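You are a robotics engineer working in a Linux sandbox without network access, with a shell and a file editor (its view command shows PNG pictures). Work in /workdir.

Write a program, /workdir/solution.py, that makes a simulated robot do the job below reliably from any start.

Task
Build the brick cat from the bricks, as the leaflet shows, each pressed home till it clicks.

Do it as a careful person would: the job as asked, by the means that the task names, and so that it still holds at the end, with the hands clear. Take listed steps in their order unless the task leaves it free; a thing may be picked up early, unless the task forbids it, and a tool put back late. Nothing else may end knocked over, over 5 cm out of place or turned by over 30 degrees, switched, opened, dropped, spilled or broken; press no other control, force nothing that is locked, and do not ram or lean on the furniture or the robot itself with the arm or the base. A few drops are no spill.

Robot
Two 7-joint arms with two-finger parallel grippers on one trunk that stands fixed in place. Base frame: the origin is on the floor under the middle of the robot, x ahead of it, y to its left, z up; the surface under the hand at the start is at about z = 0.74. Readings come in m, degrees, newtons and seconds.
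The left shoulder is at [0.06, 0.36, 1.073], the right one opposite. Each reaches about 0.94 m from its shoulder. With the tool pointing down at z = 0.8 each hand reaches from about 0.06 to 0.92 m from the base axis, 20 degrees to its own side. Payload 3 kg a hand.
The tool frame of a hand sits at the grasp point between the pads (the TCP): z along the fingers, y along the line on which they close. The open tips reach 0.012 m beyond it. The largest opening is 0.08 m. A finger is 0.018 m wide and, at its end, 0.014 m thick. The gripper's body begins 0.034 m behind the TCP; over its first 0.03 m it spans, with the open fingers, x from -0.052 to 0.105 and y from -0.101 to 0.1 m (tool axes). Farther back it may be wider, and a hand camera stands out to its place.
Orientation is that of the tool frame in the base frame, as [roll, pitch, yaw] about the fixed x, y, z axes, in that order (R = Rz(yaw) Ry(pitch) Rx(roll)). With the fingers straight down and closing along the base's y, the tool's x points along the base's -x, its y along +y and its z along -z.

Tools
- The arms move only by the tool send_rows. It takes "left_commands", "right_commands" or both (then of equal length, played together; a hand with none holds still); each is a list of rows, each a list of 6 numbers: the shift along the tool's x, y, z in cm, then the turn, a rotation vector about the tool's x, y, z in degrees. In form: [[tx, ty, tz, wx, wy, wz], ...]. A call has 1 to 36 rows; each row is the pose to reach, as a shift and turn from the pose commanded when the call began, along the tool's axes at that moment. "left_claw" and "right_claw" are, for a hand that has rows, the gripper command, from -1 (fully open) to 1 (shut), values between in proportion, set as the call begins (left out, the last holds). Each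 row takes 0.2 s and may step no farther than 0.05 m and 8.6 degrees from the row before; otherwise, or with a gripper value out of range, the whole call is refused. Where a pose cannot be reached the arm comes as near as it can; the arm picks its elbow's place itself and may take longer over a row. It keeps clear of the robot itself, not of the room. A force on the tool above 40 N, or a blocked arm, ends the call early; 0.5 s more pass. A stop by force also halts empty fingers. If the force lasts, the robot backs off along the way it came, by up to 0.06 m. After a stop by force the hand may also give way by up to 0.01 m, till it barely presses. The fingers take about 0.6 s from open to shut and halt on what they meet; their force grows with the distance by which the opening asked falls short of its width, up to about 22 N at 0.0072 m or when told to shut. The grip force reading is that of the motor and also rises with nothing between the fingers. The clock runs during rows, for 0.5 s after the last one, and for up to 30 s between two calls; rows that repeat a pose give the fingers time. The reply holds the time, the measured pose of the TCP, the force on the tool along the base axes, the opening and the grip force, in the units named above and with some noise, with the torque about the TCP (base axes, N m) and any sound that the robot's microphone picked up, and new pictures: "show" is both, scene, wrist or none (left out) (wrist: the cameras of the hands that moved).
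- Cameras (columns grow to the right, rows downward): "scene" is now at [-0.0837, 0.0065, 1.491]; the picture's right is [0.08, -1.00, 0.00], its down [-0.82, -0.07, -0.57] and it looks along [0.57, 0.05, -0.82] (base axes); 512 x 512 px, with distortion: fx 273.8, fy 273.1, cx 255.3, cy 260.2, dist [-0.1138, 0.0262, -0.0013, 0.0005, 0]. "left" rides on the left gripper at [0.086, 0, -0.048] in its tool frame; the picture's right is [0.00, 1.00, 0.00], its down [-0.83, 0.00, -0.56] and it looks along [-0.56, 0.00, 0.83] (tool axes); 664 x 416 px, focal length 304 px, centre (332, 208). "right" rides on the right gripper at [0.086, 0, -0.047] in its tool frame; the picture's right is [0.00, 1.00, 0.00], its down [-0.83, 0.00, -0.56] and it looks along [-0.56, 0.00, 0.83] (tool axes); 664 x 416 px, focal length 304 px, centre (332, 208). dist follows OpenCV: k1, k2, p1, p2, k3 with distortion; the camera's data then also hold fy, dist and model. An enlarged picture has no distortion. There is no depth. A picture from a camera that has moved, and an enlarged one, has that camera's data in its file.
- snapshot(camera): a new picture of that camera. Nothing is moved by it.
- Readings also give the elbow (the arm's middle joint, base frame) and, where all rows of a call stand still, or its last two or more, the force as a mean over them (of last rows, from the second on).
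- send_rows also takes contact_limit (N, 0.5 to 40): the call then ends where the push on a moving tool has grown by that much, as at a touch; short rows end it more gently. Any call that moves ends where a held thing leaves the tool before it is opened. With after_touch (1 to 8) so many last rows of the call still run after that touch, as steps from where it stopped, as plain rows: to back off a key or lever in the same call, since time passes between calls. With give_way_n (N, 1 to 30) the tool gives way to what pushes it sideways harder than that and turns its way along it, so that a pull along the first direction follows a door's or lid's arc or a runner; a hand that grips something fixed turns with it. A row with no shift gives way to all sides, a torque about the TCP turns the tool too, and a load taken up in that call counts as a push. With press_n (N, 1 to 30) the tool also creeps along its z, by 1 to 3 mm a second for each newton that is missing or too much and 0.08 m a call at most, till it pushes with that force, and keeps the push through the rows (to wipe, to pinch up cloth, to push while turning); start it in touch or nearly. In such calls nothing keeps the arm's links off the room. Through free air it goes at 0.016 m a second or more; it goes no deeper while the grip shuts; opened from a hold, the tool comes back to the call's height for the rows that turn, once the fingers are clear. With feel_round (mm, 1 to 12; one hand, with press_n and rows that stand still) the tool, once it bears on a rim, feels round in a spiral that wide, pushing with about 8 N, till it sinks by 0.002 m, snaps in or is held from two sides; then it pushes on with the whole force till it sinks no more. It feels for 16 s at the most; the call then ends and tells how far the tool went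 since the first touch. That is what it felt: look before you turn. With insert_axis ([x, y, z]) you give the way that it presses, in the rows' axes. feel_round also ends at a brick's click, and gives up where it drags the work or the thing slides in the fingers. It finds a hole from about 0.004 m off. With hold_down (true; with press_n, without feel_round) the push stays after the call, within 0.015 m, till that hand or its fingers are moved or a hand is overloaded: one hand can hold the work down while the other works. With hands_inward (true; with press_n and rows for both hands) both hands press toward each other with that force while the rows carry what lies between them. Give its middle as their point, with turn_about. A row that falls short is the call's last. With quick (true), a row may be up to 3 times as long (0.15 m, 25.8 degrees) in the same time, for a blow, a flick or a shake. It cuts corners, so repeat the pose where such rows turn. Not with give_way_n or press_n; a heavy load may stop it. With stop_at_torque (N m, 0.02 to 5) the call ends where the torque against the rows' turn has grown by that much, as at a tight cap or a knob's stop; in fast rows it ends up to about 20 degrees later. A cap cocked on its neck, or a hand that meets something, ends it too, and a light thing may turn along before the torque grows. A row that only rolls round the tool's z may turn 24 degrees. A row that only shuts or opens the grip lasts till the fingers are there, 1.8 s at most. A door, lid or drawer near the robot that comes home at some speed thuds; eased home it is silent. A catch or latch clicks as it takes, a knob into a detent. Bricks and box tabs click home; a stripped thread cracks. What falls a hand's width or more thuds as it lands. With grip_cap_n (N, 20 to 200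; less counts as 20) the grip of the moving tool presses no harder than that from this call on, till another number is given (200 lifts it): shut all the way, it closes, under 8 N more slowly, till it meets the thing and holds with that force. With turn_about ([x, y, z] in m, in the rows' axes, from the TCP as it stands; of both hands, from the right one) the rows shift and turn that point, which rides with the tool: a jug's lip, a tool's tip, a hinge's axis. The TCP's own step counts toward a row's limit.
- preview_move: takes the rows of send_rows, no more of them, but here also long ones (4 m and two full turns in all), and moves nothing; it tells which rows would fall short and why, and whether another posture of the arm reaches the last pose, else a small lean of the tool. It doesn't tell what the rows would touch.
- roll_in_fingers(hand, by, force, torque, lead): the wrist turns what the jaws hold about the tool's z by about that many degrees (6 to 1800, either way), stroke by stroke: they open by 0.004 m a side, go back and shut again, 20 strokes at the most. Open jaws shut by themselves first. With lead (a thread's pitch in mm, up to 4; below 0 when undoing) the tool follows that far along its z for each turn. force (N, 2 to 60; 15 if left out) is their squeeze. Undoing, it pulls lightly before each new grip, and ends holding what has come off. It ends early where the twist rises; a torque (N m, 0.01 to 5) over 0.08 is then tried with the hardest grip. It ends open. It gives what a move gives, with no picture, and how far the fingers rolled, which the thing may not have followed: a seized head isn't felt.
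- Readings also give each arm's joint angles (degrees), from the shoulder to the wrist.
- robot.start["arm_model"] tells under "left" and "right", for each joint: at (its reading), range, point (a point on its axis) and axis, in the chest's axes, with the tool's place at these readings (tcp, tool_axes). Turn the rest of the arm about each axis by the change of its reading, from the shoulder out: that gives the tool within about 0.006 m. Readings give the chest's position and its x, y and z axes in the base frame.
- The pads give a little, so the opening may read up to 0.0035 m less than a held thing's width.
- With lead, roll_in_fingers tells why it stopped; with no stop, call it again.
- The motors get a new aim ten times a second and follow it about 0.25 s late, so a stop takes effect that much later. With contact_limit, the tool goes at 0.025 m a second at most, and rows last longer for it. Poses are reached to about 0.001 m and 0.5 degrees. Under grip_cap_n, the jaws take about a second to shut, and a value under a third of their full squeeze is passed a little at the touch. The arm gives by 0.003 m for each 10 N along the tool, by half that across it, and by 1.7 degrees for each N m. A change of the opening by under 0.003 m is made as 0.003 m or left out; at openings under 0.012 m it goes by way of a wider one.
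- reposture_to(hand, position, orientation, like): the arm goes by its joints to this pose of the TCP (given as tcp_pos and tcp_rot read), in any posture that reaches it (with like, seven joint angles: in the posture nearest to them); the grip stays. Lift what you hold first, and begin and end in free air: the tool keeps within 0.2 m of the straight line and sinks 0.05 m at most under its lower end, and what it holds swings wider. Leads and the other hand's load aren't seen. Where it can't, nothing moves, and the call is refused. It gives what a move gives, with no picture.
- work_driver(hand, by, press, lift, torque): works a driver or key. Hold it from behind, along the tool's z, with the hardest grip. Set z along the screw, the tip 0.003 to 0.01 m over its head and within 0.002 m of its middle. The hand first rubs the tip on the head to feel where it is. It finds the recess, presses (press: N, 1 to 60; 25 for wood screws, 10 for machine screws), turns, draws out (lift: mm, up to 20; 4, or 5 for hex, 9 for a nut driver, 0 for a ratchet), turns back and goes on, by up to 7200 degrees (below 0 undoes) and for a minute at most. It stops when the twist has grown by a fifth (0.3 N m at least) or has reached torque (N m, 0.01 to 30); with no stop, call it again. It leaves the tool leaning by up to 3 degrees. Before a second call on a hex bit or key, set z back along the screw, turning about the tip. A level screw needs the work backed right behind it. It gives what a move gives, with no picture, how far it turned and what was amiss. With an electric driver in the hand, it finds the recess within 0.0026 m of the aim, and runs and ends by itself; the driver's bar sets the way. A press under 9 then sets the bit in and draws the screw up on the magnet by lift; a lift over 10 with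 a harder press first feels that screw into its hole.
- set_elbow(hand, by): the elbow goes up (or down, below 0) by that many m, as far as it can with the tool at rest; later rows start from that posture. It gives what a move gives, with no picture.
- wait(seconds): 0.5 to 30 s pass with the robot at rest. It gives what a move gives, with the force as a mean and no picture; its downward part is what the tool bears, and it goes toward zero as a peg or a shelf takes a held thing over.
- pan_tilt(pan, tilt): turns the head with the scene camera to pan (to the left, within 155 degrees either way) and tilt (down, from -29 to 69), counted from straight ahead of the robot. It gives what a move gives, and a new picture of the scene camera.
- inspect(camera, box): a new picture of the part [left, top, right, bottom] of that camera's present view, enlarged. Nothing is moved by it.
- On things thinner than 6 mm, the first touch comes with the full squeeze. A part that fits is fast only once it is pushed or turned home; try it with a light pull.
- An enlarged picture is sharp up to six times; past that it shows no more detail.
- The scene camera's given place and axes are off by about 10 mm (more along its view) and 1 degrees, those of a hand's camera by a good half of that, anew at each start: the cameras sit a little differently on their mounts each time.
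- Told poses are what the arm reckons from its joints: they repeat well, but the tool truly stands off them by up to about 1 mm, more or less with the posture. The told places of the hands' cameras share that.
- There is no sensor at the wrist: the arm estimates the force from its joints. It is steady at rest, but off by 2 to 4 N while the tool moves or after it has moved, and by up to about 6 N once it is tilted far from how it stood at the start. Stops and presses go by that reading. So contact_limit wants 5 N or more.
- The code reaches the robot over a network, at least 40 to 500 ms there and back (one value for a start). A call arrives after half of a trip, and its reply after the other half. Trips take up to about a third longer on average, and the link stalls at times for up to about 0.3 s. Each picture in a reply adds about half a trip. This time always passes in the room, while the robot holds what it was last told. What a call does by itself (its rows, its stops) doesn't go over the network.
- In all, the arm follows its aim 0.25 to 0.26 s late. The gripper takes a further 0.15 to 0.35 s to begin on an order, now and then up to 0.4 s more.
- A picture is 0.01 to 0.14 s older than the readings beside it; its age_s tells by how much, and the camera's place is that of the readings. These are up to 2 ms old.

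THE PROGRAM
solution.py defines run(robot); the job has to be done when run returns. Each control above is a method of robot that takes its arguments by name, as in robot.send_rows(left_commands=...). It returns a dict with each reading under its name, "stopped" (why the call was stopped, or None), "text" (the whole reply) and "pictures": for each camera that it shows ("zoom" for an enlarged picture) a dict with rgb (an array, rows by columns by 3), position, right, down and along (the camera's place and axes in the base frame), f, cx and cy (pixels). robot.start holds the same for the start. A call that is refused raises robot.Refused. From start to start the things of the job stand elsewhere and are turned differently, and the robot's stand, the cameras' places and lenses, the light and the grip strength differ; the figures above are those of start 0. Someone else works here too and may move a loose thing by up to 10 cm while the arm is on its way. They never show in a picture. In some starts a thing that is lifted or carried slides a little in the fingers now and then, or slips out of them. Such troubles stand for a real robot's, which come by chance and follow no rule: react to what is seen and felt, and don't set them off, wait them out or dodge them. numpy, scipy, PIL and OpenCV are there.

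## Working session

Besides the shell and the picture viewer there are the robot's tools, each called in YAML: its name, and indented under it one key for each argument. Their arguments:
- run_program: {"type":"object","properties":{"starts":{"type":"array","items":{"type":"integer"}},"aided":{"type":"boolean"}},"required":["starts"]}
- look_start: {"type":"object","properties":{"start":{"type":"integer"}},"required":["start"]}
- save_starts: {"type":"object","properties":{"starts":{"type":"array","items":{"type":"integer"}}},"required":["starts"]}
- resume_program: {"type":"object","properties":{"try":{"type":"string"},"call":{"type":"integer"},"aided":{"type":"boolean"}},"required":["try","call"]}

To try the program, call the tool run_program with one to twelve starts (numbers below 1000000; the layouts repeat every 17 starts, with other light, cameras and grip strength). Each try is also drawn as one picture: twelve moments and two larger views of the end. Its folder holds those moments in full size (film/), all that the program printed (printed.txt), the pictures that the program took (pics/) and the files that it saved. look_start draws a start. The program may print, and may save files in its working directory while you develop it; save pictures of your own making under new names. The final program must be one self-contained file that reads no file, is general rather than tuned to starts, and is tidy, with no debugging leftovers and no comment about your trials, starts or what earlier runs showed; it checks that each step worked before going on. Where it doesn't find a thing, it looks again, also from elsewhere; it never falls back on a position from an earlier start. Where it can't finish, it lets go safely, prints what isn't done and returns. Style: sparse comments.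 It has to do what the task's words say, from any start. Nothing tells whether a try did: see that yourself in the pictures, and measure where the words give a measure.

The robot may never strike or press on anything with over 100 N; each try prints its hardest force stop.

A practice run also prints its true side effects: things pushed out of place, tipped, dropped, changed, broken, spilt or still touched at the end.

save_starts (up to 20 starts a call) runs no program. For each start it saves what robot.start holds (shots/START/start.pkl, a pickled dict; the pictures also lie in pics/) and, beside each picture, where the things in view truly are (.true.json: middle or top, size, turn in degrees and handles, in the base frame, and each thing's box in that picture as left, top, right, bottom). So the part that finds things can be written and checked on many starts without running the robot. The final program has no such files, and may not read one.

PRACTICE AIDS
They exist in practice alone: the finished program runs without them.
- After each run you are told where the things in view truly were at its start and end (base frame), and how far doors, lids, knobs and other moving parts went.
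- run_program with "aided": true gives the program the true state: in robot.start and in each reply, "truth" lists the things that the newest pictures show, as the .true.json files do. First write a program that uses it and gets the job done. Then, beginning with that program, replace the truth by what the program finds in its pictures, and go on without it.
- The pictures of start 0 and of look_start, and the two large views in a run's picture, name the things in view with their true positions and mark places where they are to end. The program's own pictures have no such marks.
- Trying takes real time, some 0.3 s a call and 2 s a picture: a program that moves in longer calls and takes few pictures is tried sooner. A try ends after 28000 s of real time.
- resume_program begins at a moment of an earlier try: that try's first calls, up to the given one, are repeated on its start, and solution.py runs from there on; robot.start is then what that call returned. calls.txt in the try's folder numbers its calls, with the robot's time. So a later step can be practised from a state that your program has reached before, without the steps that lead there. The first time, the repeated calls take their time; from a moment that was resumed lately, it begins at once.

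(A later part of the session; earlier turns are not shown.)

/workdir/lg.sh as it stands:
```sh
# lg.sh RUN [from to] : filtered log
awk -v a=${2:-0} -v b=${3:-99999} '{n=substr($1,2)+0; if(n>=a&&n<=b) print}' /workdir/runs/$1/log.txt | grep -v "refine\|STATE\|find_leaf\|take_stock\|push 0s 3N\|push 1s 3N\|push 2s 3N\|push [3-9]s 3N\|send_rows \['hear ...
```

```bash
cd /workdir; cat src/e_arm.py src/f_plan.py
```

```text
# ---------------------------------------------------------------- arms

class Trouble(Exception):
    """A step went otherwise than planned."""


ARM_SPAN, WRIST_OFFSET, WRIST_LENGTH, WRIST_TURN = 0.712, 0.088, 0.207, 156
FULL_OPENING = 0.08
LIGHT_PUSH = 3.2


class Arm:
    def __init__(self, robot, name):
        self.robot, self.name, self.side = robot, name, SIDE[name]
        self.shoulder = np.array(robot.start["chest position"]) + (0.06, 0.36 * self.side, 0)
        self.home = frame((0.46, 0.36 * self.side, 0.98), tool_axes(0))
        self.clicks = 0
        self.read(robot.start)
        self.mount = inverse(self.tool) @ told_camera(robot.snapshot(camera=name)["pictures"][name])
        self.held, self.width = None, 0.0

    def read(self, reply):
        axes = Rotation.from_euler("xyz", reply[f"{self.name}_tcp_rot"], degrees=True).as_matrix()
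        self.tool = frame(reply[f"{self.name}_tcp_pos"], axes)
        self.opening = reply[f"{self.name}_opening"]
        self.force = np.array(reply[f"{self.name}_wrist_force"])
        return self.listen(reply)

    def listen(self, reply):
        """Counts the joints that have clicked, less those that have popped open again."""
        sounds = str(reply.get("heard", ""))
        self.clicks += sounds.count("click") - sounds.count("pop")
        return reply

    def bearing(self, place):
        return np.degrees(np.arctan2(*(place - self.shoulder)[1::-1]))

    def coordinates(self, pose):
        """Place, tilt and heading, the heading counted so that the wrist never winds past its stop."""
        axis = np.cross(-UP, pose[:3, 2])
        tilt = axis * np.degrees(np.arctan2(norm(axis), -pose[2, 2])) / max(norm(axis), 1e-12)
        middle = self.bearing(pose[:3, 3]) - 45 * self.side
        heading = yaw_of(rotation(-tilt) @ pose[:3, :3] @ tool_axes(0))
        return np.r_[pose[:3, 3], tilt[:2], middle + wrap(heading - middle)]

    def between(self, start, end, step=0.04, turn=8.0):
        a, b = self.coordinates(start), self.coordinates(end)
        count = max(1, int(np.ceil(max(norm((b - a)[:3]) / step, norm((b - a)[3:]) / turn))))
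        return [frame(c[:3], rotation((c[3], c[4], 0)) @ tool_axes(c[5])) for c in np.linspace(a, b, count + 1)[1:]]

    def slack(self, pose):
        """How much farther the arm could stretch at this pose; below zero if the pose is out of reach."""
        if abs(self.coordinates(pose)[5] - self.bearing(pose[:3, 3]) + 45 * self.side) > WRIST_TURN:
            return -1.0
        shoulder = apply(inverse(pose), self.shoulder)
        return ARM_SPAN - np.hypot(norm(shoulder[:2]) - WRIST_OFFSET, shoulder[2] + WRIST_LENGTH)

    def send(self, rows, opening=None, **options):
        if opening is not None:
            options[f"{self.name}_claw"] = float(np.clip(1 - 2 * opening / FULL_OPENING, -1, 1))
        rows = [[float(value) for value in row] for row in rows]
        return self.read(self.robot.send_rows(**{f"{self.name}_commands": rows}, **options))

    def move(self, *way, step=0.04, hold=1, **options):
        """Goes through the poses in straight legs. Returns whether it was not stopped."""
        poses = [pose for leg in itertools.pairwise((self.tool, *way)) for pose in self.between(*leg, step)]
        for first in range(0, len(poses), 32):
            steps = inverse(self.tool) @ np.array(poses[first:first + 32])
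            rows = [np.r_[100 * pose[:3, 3], turn_of(pose)] for pose in steps]
            if self.send(rows + rows[-1:] * hold, **options)["stopped"]:
                return False
        return True

    def go(self, *way, **options):
        if not self.move(*way, **options) or norm((self.tool - way[-1])[:3, 3]) > 6 * MM:
            raise Trouble(f"the {self.name} hand was held up on its way")

    def hover(self, pose):
        """Comes down to a pose close by, and once more if it lands too far aside."""
        for _ in range(2):
            stopped = not self.move(raised(pose, 3 * MM), pose, step=0.003, hold=2, contact_limit=6)
            if stopped or np.abs(self.tool - pose)[:2, 3].max() < 0.7 * MM:
                return

    def push(self, force, slant=0.0, rows=np.zeros((8, 6))):
        """Presses down. The arm gives outward under load, so a hard push is slanted inward."""
        way = self.tool[:3, :3].T @ rotation((0, 0, self.bearing(self.tool[:3, 3]))) @ (-slant, 0, -1)
        self.send(rows, press_n=force, insert_axis=(way / norm(way)).tolist())

    def feel(self, radius):
        """Slides round a circle, too lightly to drag what lies below."""
        angles = np.linspace(0, 2.25 * np.pi, round(14 * radius / MM))
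        rows = np.zeros((len(angles) + 4, 6))
        rows[2:-2, :2] = 100 * radius * np.c_[np.cos(angles), np.sin(angles)]
        self.push(LIGHT_PUSH, rows=rows)

    def rock(self, force):
        """Tilts the held part a little each way while pressing, until it clicks."""
        before, last = self.clicks, np.zeros(2)
        for tilt in np.array([(0.6, 0), (-0.6, 0), (0, 1), (0, -1), (1.2, 0), (-1.2, 0), (0, 0)]):
            self.send([np.r_[0, 0, 0, tilt - last, 0]] * 4, press_n=force, turn_about=self.held.place.tolist())
            last = tilt
            if self.clicks > before:
                return

    def set_opening(self, opening):
        self.send(np.zeros((3, 6)), opening)

    def look(self):
        picture = self.listen(self.robot.snapshot(camera=self.name))["pictures"][self.name]
        return View(picture, self.tool, self.mount, self.opening)

    def zoom(self, view, points):
        """An enlarged picture of the part of the present view that shows these points."""
        pixels = np.clip(view.project(points), 0, view.size)
        low, high = pixels.min(axis=0), pixels.max(axis=0)
        half = view.size * np.clip(((high - low) / view.size).max(), 0.17, 1) / 2
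        middle = np.clip((low + high) / 2, half, view.size - half)
        reply = self.robot.inspect(camera=self.name, box=[round(edge) for edge in np.r_[middle - half, middle + half]])
        return View(self.listen(reply)["pictures"]["zoom"], self.tool, self.mount, self.opening)

    def facing(self, point, heading, lean, distance):
        """The tool pose that has the point in the middle of the picture."""
        axes = tool_axes(heading, lean)
        return frame(point - axes @ apply(self.mount, (0, 0, distance)), axes)


# ---------------------------------------------------------------- planning grips

GAPE, RELEASE = 10 * MM, 6 * MM


class Room:
    """What stands on the table, as points for a hand to keep clear of. Things are (shape, pose)."""

    def __init__(self, table, things):
        self.table = table
        self.points = np.vstack([np.zeros((0, 3))] + [apply(at, shape.skin) for shape, at in things])

    def near(self, pose, radius):
        return apply(inverse(pose), self.points[((self.points[:, :2] - pose[:2, 3]) ** 2).sum(axis=1) < radius ** 2])

    def clearance(self, tool, opening, load=None):
        """The gap round the fingers and their load; the hand's body is given 5 mm more."""
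        points = self.near(tool, 0.2)
        body = min(min(solid.distance(points).min(initial=1), apply(tool, solid.corners)[:, 2].min() - self.table)
                   for solid in HAND)
        points = points[np.abs(points).max(axis=1) < 0.08]
        gaps = [solid.distance(points).min(initial=1) for solid in finger_solids(opening)]
        if load:
            gaps.append(load.shape.hull.distance(apply(inverse(load.pose), points)).min(initial=1))
        return min(body - 5 * MM, *gaps)

    def gap(self, shape, pose):
        return shape.hull.distance(self.near(pose, 0.13)).min(initial=1)


@dataclass(eq=False)
class Grip:
    """The tool's pose in a part's frame before the fingers close, and once the part has turned to fit them."""
    tool: np.ndarray
    closed: np.ndarray
    width: float
    opening: float
    cost: float


def make_grip(shape, heading, offset, tips, pitch=0, roll=0, twist=0):
    along, across = shape.size[:2][::-1 if heading % 180 else 1]
    opening = across + GAPE if not twist else (across + GAPE + 0.018 * np.sin(np.radians(abs(twist)))) / np.cos(np.radians(twist))
    axes = tool_axes(twist, pitch) @ rotation((roll, 0, 0))
    lowest = min((solid.corners @ axes[2]).min() for solid in finger_solids(min(opening, FULL_OPENING)))
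    place = (offset - 5 * MM * np.cos(np.radians(heading)) * shape.sloped, 0, tips - lowest)
    tool, closed = (flat(0, 0, 0, heading) @ frame(place, each) for each in (axes, tool_axes(0, pitch)))
    pads = apply(tool, [(0, side * across / 2, TIP) for side in (-1, 1)])[:, 2].max()
    if opening <= FULL_OPENING and abs(place[0]) <= along / 2 - 3 * MM - abs(twist) * 0.3 * MM and pads < 0.8 * shape.height:
        cost = abs(offset) / (4 * MM) + tips / (5 * MM) + across / 0.05 + 0.3 * abs(pitch) + 0.8 * abs(roll) + 0.3 * abs(twist)
        return Grip(tool, closed, across, opening, cost)


@functools.cache
def grips(shape, slanted=False):
    """The ways to hold a part, best first. Slanted ones reach farther but only serve to shift it."""
    headings = (0, 180) if shape.sloped else (0, 90, 180, 270)
    tips = (1 * MM,) if shape.height < BRICK else (3 * MM,) if slanted else (3 * MM, 8 * MM)
    offsets = MM * (spread_of((48, 6 if shape.size[0] < 0.05 else 12)) if slanted else spread_of((8, 4)))[:, 0]
    slants = [(0, -8, 8, -15, 15, -22, -28), (0, -7, 7, -13, 13), (0, -20, 20, -42, 42)] * slanted
    made = (make_grip(shape, *choice) for choice in itertools.product(headings, offsets, tips, *slants))
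    return sorted(filter(None, made), key=lambda grip: grip.cost)


def strain(arm, room, tool, opening):
    """How awkward a pose is for the arm: infinite if it is out of reach or the hand would touch something."""
    slack = arm.slack(tool)
    if slack < 0 or (gap := room.clearance(tool, opening)) < 1.2 * MM:
        return np.inf
    off_side = max(0, -arm.side * tool[1, 3]) / 0.05
    return 4 * max(0, 1 - slack / 0.025) + 6 * max(0, 1 - gap / (5 * MM)) + off_side


@dataclass(eq=False)
class Plan:
    cost: float
    arm: Arm
    grip: Grip
    goal: np.ndarray


def plan_move(arms, piece, goals, room, slanted=False):
    """The best hand, grip and goal for taking a piece to one of the goals; or None."""
    best = Plan(np.inf, None, None, None)
    for grip, arm in itertools.product(grips(piece.shape, slanted), arms):
        if grip.cost >= best.cost:
            break
        pick = piece.pose @ grip.tool
        cost = grip.cost + strain(arm, room, pick, grip.opening)
        for goal in goals if cost < best.cost else ():
            put = goal @ grip.closed
            swing = abs(arm.coordinates(put)[5] - arm.coordinates(pick)[5]) / 120
            total = cost + swing + norm((put - pick)[:3, 3]) / 0.2 + strain(arm, room, put, grip.width + RELEASE)
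            if total < best.cost:
                best = Plan(total, arm, grip, goal)
    return best if best.arm else None


def turns_of(shape, pose):
    return [pose @ flat(0, 0, 0, turn) for turn in range(0, 360, shape.period)]
```

```bash
cd /workdir; cat src/g_table.py
```

```text
# ---------------------------------------------------------------- keeping track of the table

TABLE_HEIGHT = 0.74
# Lookouts are camera places with the tool's heading and lean; y and heading are mirrored for the right hand.
LOOKOUTS = [(0.59, 0.17, 1.0, 0, -14), (0.69, 0.2, 1.0, 0, -8), (0.66, 0.04, 0.96, 0, -8), (0.6, 0.33, 0.96, 0, -12),
            (0.72, 0.3, 0.94, 0, 0), (0.54, 0.06, 0.96, 0, -14), (0.68, 0.24, 0.98, -70, -10), (0.66, 0.06, 1.0, 60, -10)]
CALIBRATION_VIEWS = [(40, 0, 0.17), (-25, 20, 0.2), (-90, 0, 0.15), (-140, 0, 0.17)]


def fit_mount(cameras, plates, table, table_sigma):
    """The camera's offset from its told mount that makes all views of the plate agree."""
    rough = cameras[0] @ plates[0]

    def plate(x):
        return flat(*rough[:2, 3] + x[6:8] * MM, table + x[8] * MM, yaw_of(rough) + x[9])

    def misfits(x):
        gaps = [inverse(plate(x)) @ camera @ nudge(x[:6]) @ seen for camera, seen in zip(cameras, plates)]
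        return np.r_[np.ravel([np.r_[gap[:3, 3] / MM / 0.4, turn_of(gap) / 0.15] for gap in gaps]),
                     x[:3] / 10, x[3:6], x[8] / table_sigma]

    result = least_squares(misfits, np.zeros(10))
    return nudge(result.x[:6]), plate(result.x), np.abs(result.fun).max()


class Bench:
    """The table as far as it is known, and the arms' ways over it."""

    def __init__(self, robot):
        self.arms = [Arm(robot, name) for name in SIDE]
        self.table = TABLE_HEIGHT
        self.base = self.leaflet = None
        self.calibrated = False
        self.done = 0
        self.loose = []

    def cat(self, steps=None):
        return alone(BASE) + CAT[:self.done if steps is None else steps]

    def fixtures(self, base=None, steps=None):
        base = self.base if base is None else base
        built = [(shape, base @ at) for shape, at in self.cat(steps)] if base is not None else []
        return built + [(LEAFLET, self.leaflet)] * (self.leaflet is not None)

    def things(self, but=None):
        things = self.fixtures() + [(piece.shape, piece.pose) for piece in self.loose if piece is not but]
        return things[1:] if but and but.shape is BASE else things

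    def room(self, but=None):
        return Room(self.table, self.things(but))

    def travel(self, arm, goal, opening=None):
        """Takes a hand and its load to the goal by the lowest clear way; the other hand makes room first."""
        for other in self.arms:
            if other is not arm and goal is not arm.home and norm(other.tool[:3, 3] - other.home[:3, 3]) > 0.02:
                self.travel(other, other.home)
        room, width = self.room(), max(opening or 0, arm.opening)
        ends = [arm.tool, goal]
        for rise, back in sorted(itertools.product(np.arange(0, 0.2, 0.015), (0, 0.06)), key=sum):
            height = max(end[2, 3] for end in ends) + rise
            high = [shifted(end, (0, 0, height - end[2, 3])) for end in ends]
            if back:
                high[1:1] = [shifted(end, (-back, 0, 0)) for end in high]
            poses = [high[0]] + [pose for leg in itertools.pairwise(high) for pose in arm.between(*leg, 0.015, 6)]
            if all(room.clearance(pose, width, arm.held) > 8 * MM for pose in poses):
                way = [pose for last, pose in itertools.pairwise([arm.tool, *high, goal]) if not np.allclose(last, pose)]
                return arm.go(*way or [goal], step=0.03 if arm.held else 0.04, opening=opening)
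        raise Trouble("there is no clear way for the hand")

    def lookouts(self, count=None):
        """Takes the hands to their lookouts in turn, the two main ones of each first."""
        turns = [(arm, lookout) for part in (LOOKOUTS[:2], LOOKOUTS[2:count]) for arm in self.arms for lookout in part]
        for arm, (x, y, z, heading, lean) in turns:
            pose = arm.facing(np.array([x, y * arm.side, z]), heading * arm.side, lean, 0)
            if arm.slack(pose) > 0 and self.room().clearance(pose, FULL_OPENING) > 0.015:
                self.travel(arm, pose, FULL_OPENING)
                yield arm, arm.look()

    def get_bearings(self):
        """Finds the leaflet and the base plate roughly, then measures how the cameras really sit."""
        views = []
        for arm in self.arms:
            self.travel(arm, arm.facing(np.array([0.55, 0.12 * arm.side, 1.04]), 0, 0, 0), FULL_OPENING)
            views.append(arm.look())
        self.leaflet = find_leaflet(views, self.table)[0]
        for view in itertools.chain(views, (view for _, view in self.lookouts())):
            if (pose := find_base(view, self.cat(), self.table, deep=18)) is not None:
                self.base = flat(*pose[:2, 3], self.table, yaw_of(pose))
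                break
        else:
            raise Trouble("the base plate is not to be seen")
        for arm, table_sigma in zip(self.arms[::-1], (4, 1)):
            self.calibrate(arm, table_sigma)
        for arm, view in zip(self.arms, views):
            view.camera = view.tool @ arm.mount
        self.leaflet = find_leaflet(views, self.table)[0]
        self.calibrated = True

    def calibrate(self, arm, table_sigma):
        for attempt in range(3):
            cameras, plates = [], []
            for heading, lean, distance in CALIBRATION_VIEWS:
                for nearer in np.arange(0.01, 0.1, 0.015):
                    aim = self.base[:3, 3] - nearer * rotation((0, 0, arm.bearing(self.base[:3, 3])))[:, 0]
                    pose = arm.facing(aim, (heading + 10 * attempt) * arm.side, lean, distance)
                    if arm.slack(pose) > 15 * MM and self.room().clearance(pose, FULL_OPENING) > 0.025:
                        break
                else:
                    continue
                self.travel(arm, pose)
                view = arm.look()
                if (plate := find_base(view, self.cat(), self.table, deep=18, last=self.base)) is not None:
                    plate, _ = refine([view], self.cat(), plate, (), (5, 5, 5, 2, 2, 2))
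                    self.base = flat(*plate[:2, 3], self.table, yaw_of(plate))
                    cameras.append(view.camera)
                    plates.append(inverse(view.camera) @ plate)
            if len(plates) > 2:
                offset, plate, misfit = fit_mount(cameras, plates, self.table, table_sigma)
                if misfit < 4:
                    arm.mount, self.base, self.table = arm.mount @ offset, plate, plate[2, 3]
                    return
        raise Trouble(f"the {arm.name} camera's views of the base plate do not agree")

    def wanted(self):
        return [shape for shape, _ in CAT[self.done:]]

    def missing(self):
        return [shape for shape in set(self.wanted())
                if sum(piece.shape is shape for piece in self.loose) < self.wanted().count(shape)]

    def take_stock(self, arm, view, region=WORK_AREA):
        """Brings the list of loose parts up to date with a view; what is new is checked on an enlarged picture."""
        fixtures, shapes = self.fixtures(), [shape for shape in LOOSE_SHAPES if shape in self.wanted()]
        for piece in [piece for piece in self.loose if in_full_view(view, piece, fixtures)]:
            piece.pose, score, _ = settle(view, alone(piece.shape), piece.pose, self.things(piece))
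            if score < 0.27:
                self.loose.remove(piece)
        for piece in find_pieces(view, shapes, self.table, region, fixtures):
            if in_full_view(view, piece, fixtures) and not any(piece.matches(other) for other in self.loose):
                reach = piece.shape.size[:2].max() / 2 + 0.025
                close = arm.zoom(view, piece.place + spread_of((reach, reach), (reach, reach), (0, 1)) + 0.01 * UP)
                around = [(middle - reach, middle + reach) for middle in piece.place[:2]]
                for found in find_pieces(close, shapes, self.table, around, fixtures, [piece]):
                    if found.overlaps(piece) and found.score > 0.36:
                        self.loose = [other for other in self.loose if not other.overlaps(found)] + [found]

    def survey(self):
        """Looks over the table until every part that is still wanted has been seen."""
        for arm, view in self.lookouts():
            self.take_stock(arm, view)
            if not self.missing():
                return
```

```bash
cd /workdir; cat src/h_build.py
```

```text
# ---------------------------------------------------------------- building

SIGHT_HEIGHT, HOVER_HEIGHT = 36 * MM, STUD_HEIGHT + 2.2 * MM
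BASE_SHIFT = 0.042


def studs_under(step):
    """The studs that the part of this step goes onto, in the plate's frame."""
    shape, at = CAT[step]
    studs = np.array([apply(there, (*stud, other.top)) for other, there in alone(BASE) + CAT[:step] for stud in other.studs])
    return studs[shape.solid.distance(apply(inverse(at), studs)) < 0]


def click_force(step):
    return 4 + 2.6 * len(studs_under(step))


def squared(held):
    """A part's pose in the tool frame once the jaws have turned it to lie flat against them."""
    across = held[:3, np.abs(held[1, :3]).argmax()]
    turn = Rotation.align_vectors([(0, np.sign(across[1]), 0)], [across])[0].as_matrix()
    return frame(held[:3, 3], turn @ held[:3, :3])


class Builder(Bench):
    def pick(self, arm, piece, grip):
        self.travel(arm, backed(piece.pose @ grip.tool, 0.085), grip.opening)
        if piece.shape is BASE:
            piece.pose = self.watch_base(arm, [arm.look()])
        else:
            self.take_stock(arm, arm.look(), [(middle - 0.1, middle + 0.1) for middle in piece.place[:2]])
            if piece not in self.loose:
                raise Trouble(f"the {piece.shape.name} is no longer where it was")
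        arm.go(backed(piece.pose @ grip.tool, 0.031))
        pose, score, _ = settle(arm.look(), alone(piece.shape), piece.pose, self.things(piece))
        if score < 0.27 or norm((pose - piece.pose)[:3, 3]) > 2.5 * MM:
            raise Trouble(f"the {piece.shape.name} has moved")
        piece.pose, tool = pose, pose @ grip.tool
        if self.room(piece).clearance(tool, grip.opening) < 0.3 * MM:
            raise Trouble(f"there is no room for the fingers at the {piece.shape.name}")
        if piece.shape.height < BRICK:
            arm.go(backed(tool, 4 * MM), step=0.005, contact_limit=8)
            if not arm.move(backed(tool, -5 * MM), step=0.8 * MM, contact_limit=5):
                tool[2, 3] = max(arm.tool[2, 3] + 0.8 * MM, tool[2, 3] - 3 * MM)
            arm.go(raised(tool, 2 * MM), tool, step=MM)
        else:
            arm.go(tool, step=0.005, contact_limit=8)
        arm.set_opening(0)
        if not grip.width - 4.5 * MM < arm.opening < grip.opening - 7 * MM:
            arm.set_opening(grip.opening)
            raise Trouble(f"the fingers did not close well on the {piece.shape.name}")
        held = inverse(arm.tool) @ piece.pose @ grip.tool @ inverse(grip.closed)
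        held[1, 3] = 0
        arm.held, arm.width = Piece(piece.shape, squared(held)), max(grip.width, arm.opening)
        self.loose = [other for other in self.loose if other is not piece]
        arm.go(raised(arm.tool, 3 * MM if piece.shape is BASE else 0.02), step=0.01)

    def check_grip(self, arm):
        if arm.opening < 0.6 * arm.width:
            shape, arm.held = arm.held.shape, None
            raise Trouble(f"the {shape.name} slipped out of the fingers")

    def watch_held(self, arm):
        """Measures how the part sits in the fingers. Returns the pictures."""
        self.check_grip(arm)
        held, view = arm.held, arm.look()
        around = 1.35 * (held.shape.hull.corners - 0.01 * UP) + 0.01 * UP
        views = [view, arm.zoom(view, apply(arm.tool @ held.pose, around))]
        pose, score = find_held(views, held)
        if score < 0.25:
            raise Trouble(f"the {held.shape.name} sits badly in the fingers")
        held.pose = pose
        return views

    def watch_base(self, arm, views, deep=0):
        """Measures where the cat stands, as this arm's camera sees it."""
        blockers = [(piece.shape, piece.pose) for piece in self.loose]
        blockers += [(arm.held.shape, arm.tool @ arm.held.pose)] if arm.held else []
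        pose = search(views[0], self.cat(), self.base, blockers, ((5, 1, 3, 1),), deep)
        pose, score = refine(views, self.cat(), pose, blockers, (3, 3, 2, 0.02, 0.02, 2))
        if score < 0.33:
            raise Trouble("the cat is not where it was")
        self.base = flat(*pose[:2, 3], self.table, yaw_of(pose))
        return pose

    def set_down(self, arm, goal):
        """Puts what the hand holds on the table."""
        tool = goal @ inverse(arm.held.pose)
        self.travel(arm, raised(tool, 0.035))
        self.check_grip(arm)
        if arm.move(raised(tool, 6 * MM), step=0.005, contact_limit=6):
            arm.move(raised(tool, -3 * MM), step=MM, contact_limit=5)
        self.check_grip(arm)
        self.loose.append(Piece(arm.held.shape, goal))
        self.let_go(arm)

    def let_go(self, arm):
        arm.set_opening(min(arm.width + RELEASE, FULL_OPENING))
        arm.held = None
        arm.move(backed(arm.tool, 0.04), step=0.015)

    def way_in(self, at):
        """The sideways gap to keep on the way down, from a part that stands right beside the new one."""
        shape = CAT[self.done][0]
        for other, there in CAT[:self.done]:
            if abs(there[2, 3] - at[2, 3]) < MM and Room(0, [(other, there)]).gap(shape, at) < 2 * MM:
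                return self.base[:3, :3] @ (at - there)[:3, 3] * 2 * MM / norm((at - there)[:3, 3])
        return np.zeros(3)

    def sight(self, arm, at):
        """The tool pose at which the held part would be home."""
        taken = arm.held.pose
        seen = self.watch_base(arm, self.watch_held(arm))
        home = seen @ at @ inverse(arm.held.pose)
        # One camera judges depth poorly; unless the part has slid, the heights known from taking it are better.
        ray = arm.tool[:3, :3] @ (arm.held.pose - arm.mount)[:3, 3]
        moved = arm.tool[:3, :3] @ (arm.held.pose - taken)[:3, 3]
        trust = 0.75 * np.exp(-(norm(np.cross(moved, ray)) / norm(ray) / (0.9 * MM)) ** 2)
        return shifted(home, -trust * np.clip(seen[2, 3] - self.table - moved[2], -2 * MM, 2 * MM) * ray / ray[2])

    def comes_along(self, arm):
        """Lifts the held part a little and tells whether the cat hangs on it."""
        arm.go(raised(arm.tool, 7 * MM), step=0.003, hold=2)
        self.check_grip(arm)
        try:
            return self.watch_base(arm, [arm.look()], deep=9)[2, 3] - self.table > 2.5 * MM
        except Trouble:
            return True

    def attach(self, arm, at):
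        """Lines the held part up over its studs, presses it home and lets go."""
        shape = arm.held.shape
        self.travel(arm, raised(self.base @ at @ inverse(arm.held.pose), SIGHT_HEIGHT))
        home = self.sight(arm, at)
        if arm.slack(home) < -2 * MM or self.room().clearance(home, arm.width + RELEASE) < -0.5 * MM:
            raise Trouble(f"the {shape.name} cannot be set on as it is held")
        aside = shifted(home, self.way_in(at))
        arm.go(raised(aside, 0.03), hold=0)
        arm.go(raised(aside, HOVER_HEIGHT + 3 * MM), step=0.005, contact_limit=8)
        for _ in range(4):
            arm.hover(raised(home, HOVER_HEIGHT))
            self.check_grip(arm)
            if self.seat(arm, home):
                break
            touch = arm.tool
            if self.comes_along(arm):
                arm.move(touch, step=0.002, contact_limit=6)
                self.press(arm, home)
                break
            home = self.sight(arm, at)
        else:
            raise Trouble(f"the {shape.name} does not go onto its studs")
        arm.push(LIGHT_PUSH)
        self.let_go(arm)

    def seat(self, arm, home):
        """Lets the part find its studs under a light push and presses it on. Returns whether it is on."""
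        def height():
            return arm.tool[2, 3] - home[2, 3]

        before = arm.clicks
        arm.push(LIGHT_PUSH)
        for radius in MM * np.array([0] * bool(height() < 3.4 * MM) + [1.2, 2.2]):
            if radius:
                arm.feel(radius)
            arm.push(6.5)
            # Small parts stand out over the cat's neck, which a hard push beside the studs would prise open.
            if arm.clicks <= before and (height() < 2.8 * MM or len(studs_under(self.done)) > 2):
                self.press(arm, home)
            if arm.clicks > before or height() < 2 * MM:
                return True
            arm.push(LIGHT_PUSH)
        return False

    def press(self, arm, home):
        """Presses fully; a part that sinks without a click is pressed harder and rocked."""
        before, force, touch = arm.clicks, click_force(self.done), arm.tool[2, 3]
        arm.push(force, slant=0.2)
        if arm.clicks <= before and arm.tool[2, 3] < max(touch - MM, home[2, 3] + 2.6 * MM):
            arm.push(min(1.2 * force, 30), slant=0.2)
            if arm.clicks <= before:
                arm.rock(force)

    def is_on(self, arm, step):
        """Whether the hand's camera shows the part of this step in its place."""
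        view, (shape, at) = arm.look(), CAT[step]
        there = self.watch_base(arm, [view]) @ at
        others = [thing for thing in self.things() if thing[0] is not shape or not np.allclose(thing[1], self.base @ at)]
        pose, score = refine([view], alone(shape), there, others, (1, 1, 0.3, 0.3, 0.3, 1))
        return score > 0.35 and norm((pose - there)[:3, 3]) < 1.5 * MM

    def open_joints(self):
        return self.done - sum(arm.clicks for arm in self.arms)

    def firm_up(self):
        """Presses on the cat's topmost parts with shut fingers, the newest first, while a joint is heard to be open."""
        for step in range(self.done)[::-1]:
            shape, at = CAT[step]
            middle = studs_under(step).mean(axis=0)
            spot = np.r_[middle[:2], at[2, 3] + shape.top + TIP]
            if shape.sloped:
                spot[:2] = apply(at, (*shape.studs[0], 0))[:2]
            tools = [self.base @ frame(spot + shift, tool_axes(heading)) for heading in (0, 90, 180, 270)
                     for shift in MM * spread_of((4, 4), (4, 4), (0, 1))]
            room = self.room()
            cost, arm, tool = min(((strain(arm, room, raised(tool, 5 * MM), 0) + norm(tool[:3, 3] - apply(self.base, spot)) / MM,
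                                    arm, tool) for arm in self.arms for tool in tools), key=lambda choice: choice[0])
            if self.open_joints() > 0 and cost < np.inf:
                planned = self.base
                self.travel(arm, raised(tool, 0.05), 0)
                tool = self.watch_base(arm, [arm.look()]) @ inverse(planned) @ tool
                arm.go(raised(tool, 6 * MM), step=0.005, contact_limit=8)
                arm.push(6.5)
                arm.push(min(1.2 * click_force(step), 30), slant=0.2)
                arm.push(LIGHT_PUSH)
                arm.go(raised(arm.tool, 0.03), step=0.015)

    def next_piece(self, shape, among):
        """Of like parts the one nearest to the cat goes first, before the cat can get in its way."""
        return min((piece for piece in among if piece.shape is shape), default=None,
                   key=lambda piece: norm(piece.place - self.base[:3, 3]))

    def plan_step(self, piece, step, base, others):
        things = self.fixtures(base, step) + [(other.shape, other.pose) for other in others if other is not piece]
        return plan_move(self.arms, piece, turns_of(piece.shape, base @ CAT[step][1]), Room(self.table, things))

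    def free_spots(self, shape, near, base, but=None):
        """Poses on the table, nearest first, that are well clear of everything and in easy reach."""
        room = Room(self.table, self.things(but) + self.fixtures(base, len(CAT)))
        places = [np.array([x, side * y]) for x in np.arange(0.58, 0.79, 0.02) for y in np.arange(0.12, 0.37, 0.02)
                  for side in SIDE.values()]
        for place in sorted(places, key=lambda place: norm(place - near[:2, 3])):
            for turn in (0, 30, -30, 60, -60, 90):
                spot = flat(*place, self.table, yaw_of(near) + turn)
                if room.gap(shape, spot) > 0.027:
                    yield spot

    def good_spots(self, piece, step, base):
        """Free spots from which the part can go straight onto the cat."""
        others = [other for other in self.loose if other is not piece]
        return (spot for spot in self.free_spots(piece.shape, piece.pose, base, piece)
                if (onward := self.plan_step(Piece(piece.shape, spot), step, base, others)) and onward.cost < 9)

    def bring_out(self, piece, step, base):
        """Moves a part that cannot go straight onto the cat to a spot from which it can; or a part that blocks it."""
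        others = [other for other in self.loose if other is not piece]
        spots = list(itertools.islice(self.good_spots(piece, step, base), 0, 60, 3))
        plan = plan_move(self.arms, piece, spots, self.room(piece), slanted=True)
        if not plan and (unhindered := plan_move(self.arms, piece, spots, Room(self.table, self.fixtures()), True)):
            tool = piece.pose @ unhindered.grip.tool
            piece = min(others, key=lambda other: Room(0, [(other.shape, other.pose)]).clearance(tool, unhindered.grip.opening))
            spots = (spot for spot in self.free_spots(piece.shape, piece.pose, base) if norm((spot - tool)[:2, 3]) > 0.14)
            plan = plan_move(self.arms, piece, list(itertools.islice(spots, 10)), self.room(piece), slanted=True)
        if not plan:
            raise Trouble(f"the {piece.shape.name} cannot be reached")
        self.pick(plan.arm, piece, plan.grip)
        self.set_down(plan.arm, plan.goal)

    def building_site(self):
        """Where the plate should lie for both hands to reach all of the cat: here, or a little nearer."""
        def slack(shift):
            tools = [frame(apply(self.base, at[:3, 3]) + shift + 0.018 * UP, tool_axes(0)) for _, at in CAT]
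            return min(arm.slack(tool) for arm in self.arms for tool in tools)

        shifts = sorted(spread_of((BASE_SHIFT, 0.007), (BASE_SHIFT, 0.007), (0, 1)), key=norm)
        if slack(shifts[0]) > 11 * MM:
            return self.base
        return shifted(self.base, max((s for s in shifts if norm(s) <= BASE_SHIFT), key=lambda s: min(slack(s), 0.022)))

    def in_the_way(self, site):
        """The first part that the plate or the growing cat would cut off, or that lies out of reach; with its step."""
        left = list(self.loose)
        plate = Room(self.table, [(BASE, site)])
        for step in range(self.done, len(CAT)):
            if piece := self.next_piece(CAT[step][0], left):
                if plate.gap(piece.shape, piece.pose) < 8 * MM * (site is not self.base) or \
                        not self.plan_step(piece, step, site, left):
                    return piece, step
                left.remove(piece)

    def shift_base(self, site):
        piece = Piece(BASE, self.base)
        plan = plan_move(self.arms, piece, [site], self.room(piece), slanted=True)
        if not plan:
            raise Trouble("the base plate cannot be moved nearer")
        arm = plan.arm
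        self.pick(arm, piece, plan.grip)
        arm.go(raised(site @ inverse(arm.held.pose), 2 * MM), step=0.004, contact_limit=8)
        arm.move(raised(arm.tool, -4 * MM), step=0.8 * MM, contact_limit=5)
        self.base = site
        self.let_go(arm)

    def prepare(self):
        site = self.building_site()
        for _ in range(10):
            if not (blocked := self.in_the_way(site)):
                break
            self.bring_out(*blocked, site)
        if site is not self.base:
            self.shift_base(site)

    def add_next(self):
        shape = CAT[self.done][0]
        if not self.next_piece(shape, self.loose):
            self.survey()
        if not (piece := self.next_piece(shape, self.loose)):
            raise Trouble(f"the {shape.name} is not to be seen")
        if not (plan := self.plan_step(piece, self.done, self.base, self.loose)):
            return self.bring_out(piece, self.done, self.base)
        at, open_before = inverse(self.base) @ plan.goal, self.open_joints()
        self.pick(plan.arm, piece, plan.grip)
        self.attach(plan.arm, at)
        if self.open_joints() >= open_before and not self.is_on(plan.arm, self.done):
            raise Trouble(f"the {shape.name} did not stay in its place")
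        self.done += 1
        if self.open_joints() > max(0, open_before):
            self.firm_up()

    def free_hands(self):
        """Puts whatever a hand still holds back on the table."""
        for arm in self.arms:
            if arm.held and arm.opening < 0.6 * arm.width:
                arm.held = None
            if arm.held and arm.held.shape is BASE:
                self.let_go(arm)
            if arm.held:
                piece = Piece(arm.held.shape, arm.tool @ arm.held.pose)
                step = self.done + self.wanted().index(piece.shape)
                for spot in itertools.chain(self.good_spots(piece, step, self.base),
                                            self.free_spots(piece.shape, piece.pose, self.base)):
                    if strain(arm, self.room(), spot @ inverse(arm.held.pose), arm.width + RELEASE) < 3:
                        self.set_down(arm, spot)
                        break
                else:
                    raise Trouble(f"there is no room to put down the {piece.shape.name}")

    def find_cat(self):
        for arm, view in self.lookouts():
            blockers = [(piece.shape, piece.pose) for piece in self.loose]
            if (pose := find_base(view, self.cat(), self.table, blockers, last=self.base)) is not None:
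                self.base = flat(*pose[:2, 3], self.table, yaw_of(pose))
                return self.take_stock(arm, view)
        raise Trouble("the cat is not to be seen")

    def work(self):
        if not self.calibrated:
            self.get_bearings()
        else:
            self.free_hands()
            self.find_cat()
        if self.missing():
            self.survey()
        self.prepare()
        while self.done < len(CAT):
            self.add_next()

    def park(self):
        for arm in self.arms:
            self.travel(arm, arm.home)


def run(robot):
    builder = Builder(robot)
    setbacks = []
    while setbacks.count(builder.done) < 8:
        try:
            builder.work()
            break
        except (Trouble, robot.Refused) as trouble:
            print(f"Step {builder.done + 1}: {trouble}.")
            setbacks.append(builder.done)
    try:
        builder.free_hands()
        builder.park()
    except (Trouble, robot.Refused) as trouble:
        print(f"While clearing the hands: {trouble}.")
    if builder.done < len(CAT):
        print("Not done: still to be put on are " + ", ".join(shape.name for shape in builder.wanted()) + ".")
    else:
        print("The cat is built.")
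```

```bash
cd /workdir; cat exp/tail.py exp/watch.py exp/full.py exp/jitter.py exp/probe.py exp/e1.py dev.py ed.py
```

```text
import pickle, time, traceback, os
np.set_printoptions(precision=2, suppress=True, linewidth=200)
class Proxy:
    def __init__(s, robot, n=0):
        s._r, s.start, s.Refused, s.n, s.log = robot, robot.start, robot.Refused, n, {}
        s.log[n] = ('start', {}, s.strip(robot.start))
    def strip(s, r):
        r = dict(r); r['pictures'] = {k: {a: b for a, b in p.items() if a != 'rgb'} for k, p in (r.get('pictures') or {}).items()}; return r
    def __getattr__(s, name):
        def call(**kw):
            r = getattr(s._r, name)(**kw); s.n += 1; s.log[s.n] = (name, kw, s.strip(r))
            extra = [l for l in r['text'].split('\n') if l.startswith(('heard', 'stopped', 'the ')) or 'reach' in l or 'short' in l]
            if extra: say(s, name, extra)
            return r
        return call
LOG = []
def say(p, *a):
    LOG.append(f'[{p.n}] ' + ' '.join(str(x) for x in a))
def pp(P): return f'({P[0,3]*1e3:.1f},{P[1,3]*1e3:.1f},{P[2,3]*1e3:.1f}|{yaw_of(P):.1f})'
def six(P): return np.r_[P[:3, 3] / MM, turn_of(P)]
def state(b):
    return dict(table=b.table, base=b.base, leaflet=b.leaflet, done=b.done, loose=[(p.shape.name, p.pose, p.score) for p in b.loose],
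                mounts=[a.mount for a in b.arms], clicks=[a.clicks for a in b.arms], widths=[a.width for a in b.arms], held=[a.held and (a.held.shape.name, a.held.pose) for a in b.arms])
def restore(b, d):
    S = {s.name: s for s in LOOSE_SHAPES + [BASE]}
    b.table, b.base, b.leaflet, b.done = d['table'], d['base'], d['leaflet'], d['done']
    b.loose = [Piece(S[n], P, sc) for n, P, sc in d['loose']]
    b.calibrated = True
    for a, c, w in zip(b.arms, d.get('clicks', (d['done'], 0)), d.get('widths', (0, 0))): a.clicks, a.width = c, w
    for a, m, h in zip(b.arms, d['mounts'], d['held']): a.mount = m; a.held = h and Piece(S[h[0]], h[1])
STATES = {}
def watch(p, owner, name, show):
    f = getattr(owner, name) if owner else globals()[name]
    def g(*a, **k):
        t = time.time()
        try: r = f(*a, **k)
        except Trouble as e:
            say(p, name, 'TROUBLE', e); raise
        m = show(r, *a)
        if m is not None: say(p, name, f'{time.time()-t:.0f}s', m)
        return r
    if owner: setattr(owner, name, g)
    else: globals()[name] = g
def harness(robot, job, n=0):
    p = Proxy(robot, n); t = time.time()
    try: job(p)
    except BaseException: say(p, traceback.format_exc()); print(traceback.format_exc()[-900:])
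    finally:
        say(p, f'real {time.time()-t:.0f}s cpu {time.process_time():.0f}s')
        pickle.dump(dict(calls=p.log, states=STATES), open('log.pkl', 'wb')); open('log.txt', 'w').write('\n'.join(LOG) + '\n')
def watch_all(p):
    watch(p, None, 'find_leaflet', lambda r, *a: f'{pp(r[0] @ flat(0,.0965,0))} {r[1]:.2f}')
    watch(p, None, 'find_base', lambda r, *a: 'None' if r is None else pp(r))
    watch(p, None, 'fit_mount', lambda r, *a: f'{six(r[0])} {pp(r[1])} {r[2]:.2f}')
    watch(p, None, 'refine', lambda r, v, b, *a: f'{b[0][0].name} x{len(b)} {r[1]:.2f}')
    watch(p, Bench, 'take_stock', lambda r, b, *a: f'{len(b.loose)} {[s.name for s in b.missing()][:3]}')
    watch(p, Bench, 'survey', lambda r, b: '; '.join(f'{q.shape.name} {pp(q.pose)} {q.score:.2f}' for q in b.loose))
    watch(p, Builder, 'pick', lambda r, b, arm, q, g: f'{arm.name} {q.shape.name} {pp(q.pose)} grip {g.tool[:3,3]/MM} {arm.coordinates(q.pose@g.tool)[3:]} op {arm.opening} held {arm.held.pose[:3,3]/MM}')
    watch(p, Builder, 'watch_held', lambda r, b, arm: f'{arm.held.pose[:3,3]/MM} {turn_of(arm.tool@arm.held.pose@flat(0,0,0,-yaw_of(arm.tool@arm.held.pose)))[:2]} yaw {wrap(yaw_of(arm.held.pose),90):.2f}')
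    watch(p, Builder, 'watch_base', lambda r, b, arm, *v: f'{pp(r)} {turn_of(r@flat(0,0,0,-yaw_of(r)))[:2]}')
    watch(p, Builder, 'set_down', lambda r, b, arm, g: pp(g))
    watch(p, Builder, 'shift_base', lambda r, b, g: pp(g))
    def keep(r, b, *a): STATES[p.n] = state(b); return f'STATE done {b.done}'
    for n in ('prepare', 'add_next'): watch(p, Builder, n, keep)
    watch(p, Builder, 'get_bearings', keep); watch(p, Builder, 'pick', keep)
    H = {}
    def sighted(r, b, arm, at): H['home'] = r; STATES[p.n] = dict(state(b), home=r, at=at, arm=arm.name); return f'home {pp(r)} slack {arm.slack(r)*1e3:.0f} heading {arm.coordinates(r)[5]:.0f}'
    watch(p, Builder, 'sight', sighted)
    off = lambda arm: (arm.tool - H.get('home', arm.tool))[:3, 3] / MM
    watch(p, Arm, 'hover', lambda r, arm, g: f'{off(arm)} {turn_of(inverse(H["home"]) @ arm.tool)} F {arm.force}')
    watch(p, Arm, 'push', lambda r, arm, f: f'{f:.0f}N {off(arm)} F {arm.force} {p.log[p.n][2].get("heard", "")}')
    watch(p, Arm, 'feel', lambda r, arm, f: f'{f/MM:.1f}')
    watch(p, Builder, 'comes_along', lambda r, *a: f'{r}')
    watch(p, Builder, 'is_on', lambda r, *a: f'{r} {[l for l in LOG if "refine" in l][-1].split()[-1]}')
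    watch(p, Arm, 'rock', lambda r, arm, f: f'{off(arm)} {p.log[p.n][2].get("heard", "")}'); watch(p, Builder, 'firm_up', lambda r, b: f'open {b.open_joints()}')
    watch(p, Builder, 'work', lambda r, b: 'finished')
real_run = run
def run(robot):
    def job(p):
        if 'WATCHED' not in globals(): globals()['WATCHED'] = 1; watch_all(p)
        real_run(p)
    harness(robot, job)
_hover = Arm.hover
_rng = np.random.default_rng()
def hover(self, pose):
    a = _rng.uniform(0, 6.28); r = _rng.choice([0, 0, 1.0, 1.5])
    return _hover(self, shifted(pose, r * MM * np.array([np.cos(a), np.sin(a), 0])))
Arm.hover = hover
_attach = Builder.attach
def attach(self, arm, at):
    _attach(self, arm, at)
    try: self.is_on(arm, self.done)
    except Trouble: pass
Builder.attach = attach
def resume(robot, name):
    d = pickle.load(open(f'/workdir/runs/{name}/log.pkl', 'rb')); t = robot.start['time_s']
    n = min((k for k in d['calls'] if 'time_s' in d['calls'][k][2]), key=lambda k: abs(d['calls'][k][2]['time_s'] - t))
    return n, d['states'][max(k for k in d['states'] if k <= n)]
def setup(p, st):
    global b, arm, home, base0, P
    b = Builder(p); restore(b, st); arm = b.arms[list(SIDE).index(st['arm'])]; home = st['home']; arm.width = arm.opening; base0 = b.base; P = p
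def step(*ds, hold=2, **k):
    rows = [np.r_[arm.tool[:3, :3].T @ np.array(d, float) / 10, 0, 0, 0] for d in ds]
    return arm.send(rows + rows[-1:] * hold, **k)
def tell(tag, r=None, look=True):
    s = f'{tag} tool {(arm.tool - home)[:3, 3] / MM} F {arm.force} {(r or {}).get("heard", "")}'
    if look:
        v = arm.look(); bl = [(arm.held.shape, arm.tool @ arm.held.pose)] if arm.held else []
        g = search(v, b.cat(), b.base, bl, ((3, 1, 2, 1),)); g, sc = refine([v], b.cat(), g, bl, (3, 3, 1, 1, 1, 2)); g, sc = refine([v], b.cat(), g, bl, (3, 3, 1, 1, 1, 2))
        at = CAT[min(b.done, 12)][1]; s += f' site {(g @ at - base0 @ at)[:3, 3] / MM} turn {turn_of(g @ inverse(base0))} sc {sc:.2f}'; b.base = flat(*g[:2, 3], b.table, yaw_of(g))
    say(P, s)
def run(robot):
    n, st = resume(robot, RUN)
    def job(p):
        setup(p, st); tell('start'); experiment()
        print('\n'.join(' '.join(l.split()).replace('[ ', '[') for l in LOG if 'send_rows' not in l))
    harness(robot, job, n)
RUN = '020_start106'
def scrub(force, radius):
    angles = np.linspace(0, 2.25 * np.pi, int(14 * radius) + 2)
    rows = [np.zeros(6)] + [np.r_[radius * np.cos(a) / 10, radius * np.sin(a) / 10, 0, 0, 0, 0] for a in angles] + [np.zeros(6)] * 2
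    return arm.send(rows, press_n=force)
def press(f, n=8): return arm.send(np.zeros((n, 6)), press_n=f)
def experiment():
    at = CAT[11][1]
    for off in ((1.3, 0), (0, 1.4), (-1.1, -1.1), (0, 0), (1.6, -1.6), (-1.9, 0.5)):
        goal = shifted(home, (b.base @ at - base0 @ at)[:3, 3] * (1, 1, 0) + MM * np.r_[np.array(off) + (-0.07, -0.88), 0])
        arm.hover(raised(goal, HOVER_HEIGHT)); say(P, 'TRIAL', off, (arm.tool - goal)[:2, 3] / MM + off)
        tell('touch', press(3), False)
        tell('scrub1', scrub(3, 1.2), False)
        if (arm.tool - home)[2, 3] > 3.3 * MM: tell('scrub2', scrub(3, 2.2), False)
        arm.move(raised(arm.tool, 5 * MM), step=0.002, hold=2); tell('up')
import pickle,glob,sys,time,json,os
exec(''.join(open(f).read() for f in sorted(glob.glob('/workdir/src/*.py'))))
from sheet import sheet
np.set_printoptions(precision=2,suppress=True,linewidth=170)
def pp(P): return f'({P[0,3]*1e3:.1f},{P[1,3]*1e3:.1f},{P[2,3]*1e3:.1f}|{yaw_of(P):.1f})'
SN={s.name:s for s in LOOSE_SHAPES+[BASE]}
def draw(view,items,k=1,gain=1.0):
    im=cv2.resize(np.clip(view.rgb[...,::-1]*gain,0,255).astype(np.uint8),None,fx=k,fy=k,interpolation=cv2.INTER_CUBIC)
    for j,(s,pose) in enumerate(items):
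        for u,v in view.project(apply(pose,s.points)): cv2.circle(im,(int(((u+.5)*k-.5)*16),int(((v+.5)*k-.5)*16)),12,[(255,0,255),(0,255,255),(255,255,0)][j%3],-1,cv2.LINE_AA,4)
    return im
def wire(im,view,solids,at,col=(0,255,0)):
    for s in solids:
        for a,b in s.edges(): cv2.line(im,*[tuple(int(q) for q in view.project(apply(at,z))) for z in (a,b)],col)
class Run:
    def __init__(s,name):
        s.dir=glob.glob(f'/workdir/runs/{name}')[0]; d=pickle.load(open(s.dir+'/log.pkl','rb')); s.calls,s.states=d['calls'],d['states']; s.first=min(s.calls)
    def state(s,n=1e9): return s.states[max([k for k in s.states if k<=n] or [min(s.states)])]
    def reading(s,n):
        while 'left_tcp_pos' not in s.calls[n][2]: n-=1
        return s.calls[n][2]
    def tool(s,n,h): r=s.reading(n); return frame(r[h+'_tcp_pos'],Rotation.from_euler('xyz',r[h+'_tcp_rot'],degrees=True).as_matrix())
    def picture(s,n):
        (k,p),=s.calls[n][2]['pictures'].items(); fs=sorted(glob.glob(s.dir+'/pics/*.png'),key=lambda f:int(os.path.basename(f).split('_')[0])); f=fs[s.pics().index(n)-len(s.pics())]; assert k in os.path.basename(f)
        return dict(p,rgb=cv2.imread(f)[...,::-1])
    def view(s,n,nominal=False):
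        h=s.calls[n][1]['camera']; p=s.picture(n); T=s.tool(n,h)
        return View(p,T,inverse(T)@told_camera(p) if nominal or not s.states else s.state(n)['mounts'][list(SIDE).index(h)],s.reading(n)[h+'_opening'])
    def pics(s,kind=None): return [n for n,c in s.calls.items() if c[0] in ((kind,) if kind else ('snapshot','inspect'))]
SH={'green base plate':BASE,'white two-by-two brick':WHITE_2X2,'white one-by-two brick':WHITE_1X2,'orange two-by-six brick':ORANGE_2X6,'orange two-by-four brick':ORANGE_2X4,'orange two-by-three brick':ORANGE_2X3,'red two-by-two building plate':RED_PLATE,'brown one-by-two brick':BROWN_1X2,'brown one-by-two sloped brick':BROWN_SLOPE,'pink one-by-two building tile':PINK_TILE}
def layout(s,z=.74):
    T={}
    for c in ('scene','left','right'):
        for t in json.load(open(f'/workdir/shots/{s%17}/pics/000_{c}.true.json'))['things']: T[t['name'],tuple(t['centre'])]=t
    lf=json.load(open('/workdir/leaflets.json'))[str(s%17)]
    return [Piece(SH[t['name']],flat(*t['centre'][:2],z,t['yaw'])) for t in T.values() if t['name'] in SH], flat(lf[0],lf[1],z,lf[2])@flat(0,-.0965,0)
def overlay(v,base,done,held,size=(900,564)):
    im=cv2.resize(np.clip(v.rgb[...,::-1]*(110/max(v.rgb.mean(),60)),0,255).astype(np.uint8),size,interpolation=cv2.INTER_CUBIC); k=size[0]/v.size[0]
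    hp=[(SN[held[0]],v.tool@held[1])] if held else []
    for body,pose,bl,col in [(alone(BASE)+CAT[:done],base,hp,(255,0,255))]+[(alone(s),p,[],(0,255,255)) for s,p in hp]:
        for u,w in v.project(apply(pose,Sighting(v,body,pose,bl).points)): cv2.circle(im,(int(((u+.5)*k-.5)*16),int(((w+.5)*k-.5)*16)),14,col,-1,cv2.LINE_AA,4)
    return im
def builder_at(name,n):
    g={}; exec(open('/workdir/exp/tail.py').read().split('STATES = {}')[0],globals())
    r=Run(name)
    class R:
        start=r.calls[0][2]
        def snapshot(s,camera): return {'pictures':{camera:r.calls[1 if camera=='left' else 2][2]['pictures'][camera]}}
    b=Builder(R()); restore(b,r.state(n))
    for a in b.arms: a.tool=r.tool(n,a.name); a.opening=r.reading(n)[a.name+'_opening']
    return r,b
def sub(f,*pairs):
    f='/workdir/src/'+f+'.py' if '.' not in f else f
    s=open(f).read()
    for a,b in zip(pairs[::2],pairs[1::2]):
        assert s.count(a)==1,(f,a,s.count(a)); s=s.replace(a,b)
    open(f,'w').write(s)
def cut(f,a,b,new):
    f='/workdir/src/'+f+'.py' if '.' not in f else f
    s=open(f).read(); assert s.count(a)==1,(a,s.count(a)); i=s.index(a); j=s.index(b,i) if b else len(s)
    open(f,'w').write(s[:i]+new+s[j:])
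```

```bash
cd /workdir; sh lg.sh 023_start217 205 262; ls runs | tail -30; df -h /workdir | tail -1
```

```text
[208] watch_base 0s (693.0,41.3,741.4|-90.1) [0. 0.]
[208] is_on 2s True 0.81
[214] send_rows ["stopped in row 14 (left hand): the force on the tool changed by as much as was asked; the commanded pose now lies on the row's line, as far along as the
[217] pick 21s left red 2x2 plate (780.9,253.2,741.0|10.9) grip [0. 0. 13.] [0. -0. -79.09] op 0.0308 held [-0.5 0. 11.93]
[220] watch_held 3s [-0.75 0.01 11.96] [0.01 -0.1 ] yaw 0.00
[220] watch_base 0s (692.8,40.9,741.6|-90.3) [0. 0.]
[220] sight 3s home (692.6,8.8,817.1|89.7) slack 75 heading -90
[223] hover 3s [0.46 -0.13 5.82] [-0. 0.11 -0.21] F [-0.5 -1. 0.9]
[225] push 5s 6N [0.96 -0.63 2.82] F [-0.9 0.2 6.4] 
[226] push 5s 14N [1.26 -0.43 0.02] F [1.7 -0.3 15. ] click
[230] watch_base 0s (691.9,41.3,741.8|-90.4) [0.01 0.01]
[230] is_on 1s True 0.82
[234] pick TROUBLE the brown 1x2 brick is no longer where it was
[234] pick TROUBLE the brown 1x2 brick is no longer where it was
[234] add_next TROUBLE the brown 1x2 brick is no longer where it was
[234] work TROUBLE the brown 1x2 brick is no longer where it was
[237] find_base 4s (691.6,40.1,741.0|-90.4)
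[247] survey 55s white 1x2 brick (643.7,319.8,741.0|75.1) 0.89; brown sloped brick (613.5,231.8,741.0|63.9) 0.91; pink tile (582.3,-113.3,741.0|112.1) 0.89; orange 2x4 br
[250] pick TROUBLE the brown 1x2 brick is no longer where it was
[250] pick TROUBLE the brown 1x2 brick is no longer where it was
[250] add_next TROUBLE the brown 1x2 brick is no longer where it was
[250] work TROUBLE the brown 1x2 brick is no longer where it was
[253] find_base 3s (691.8,39.9,741.0|-90.0)
016_start5
017_start5
018_start17
018_start3
018_start39
018_start7
019_start39
020_start103
020_start104
020_start106
020_start108
020_start110
020_start112
020_start114
020_start118
021_start106
022_start106
023_start204
023_start207
023_start208
023_start209
023_start210
023_start211
023_start213
023_start214
023_start215
023_start217
023_start218
023_start219
fake0
/dev/vda        252G  3.1G   79G   4% /
```

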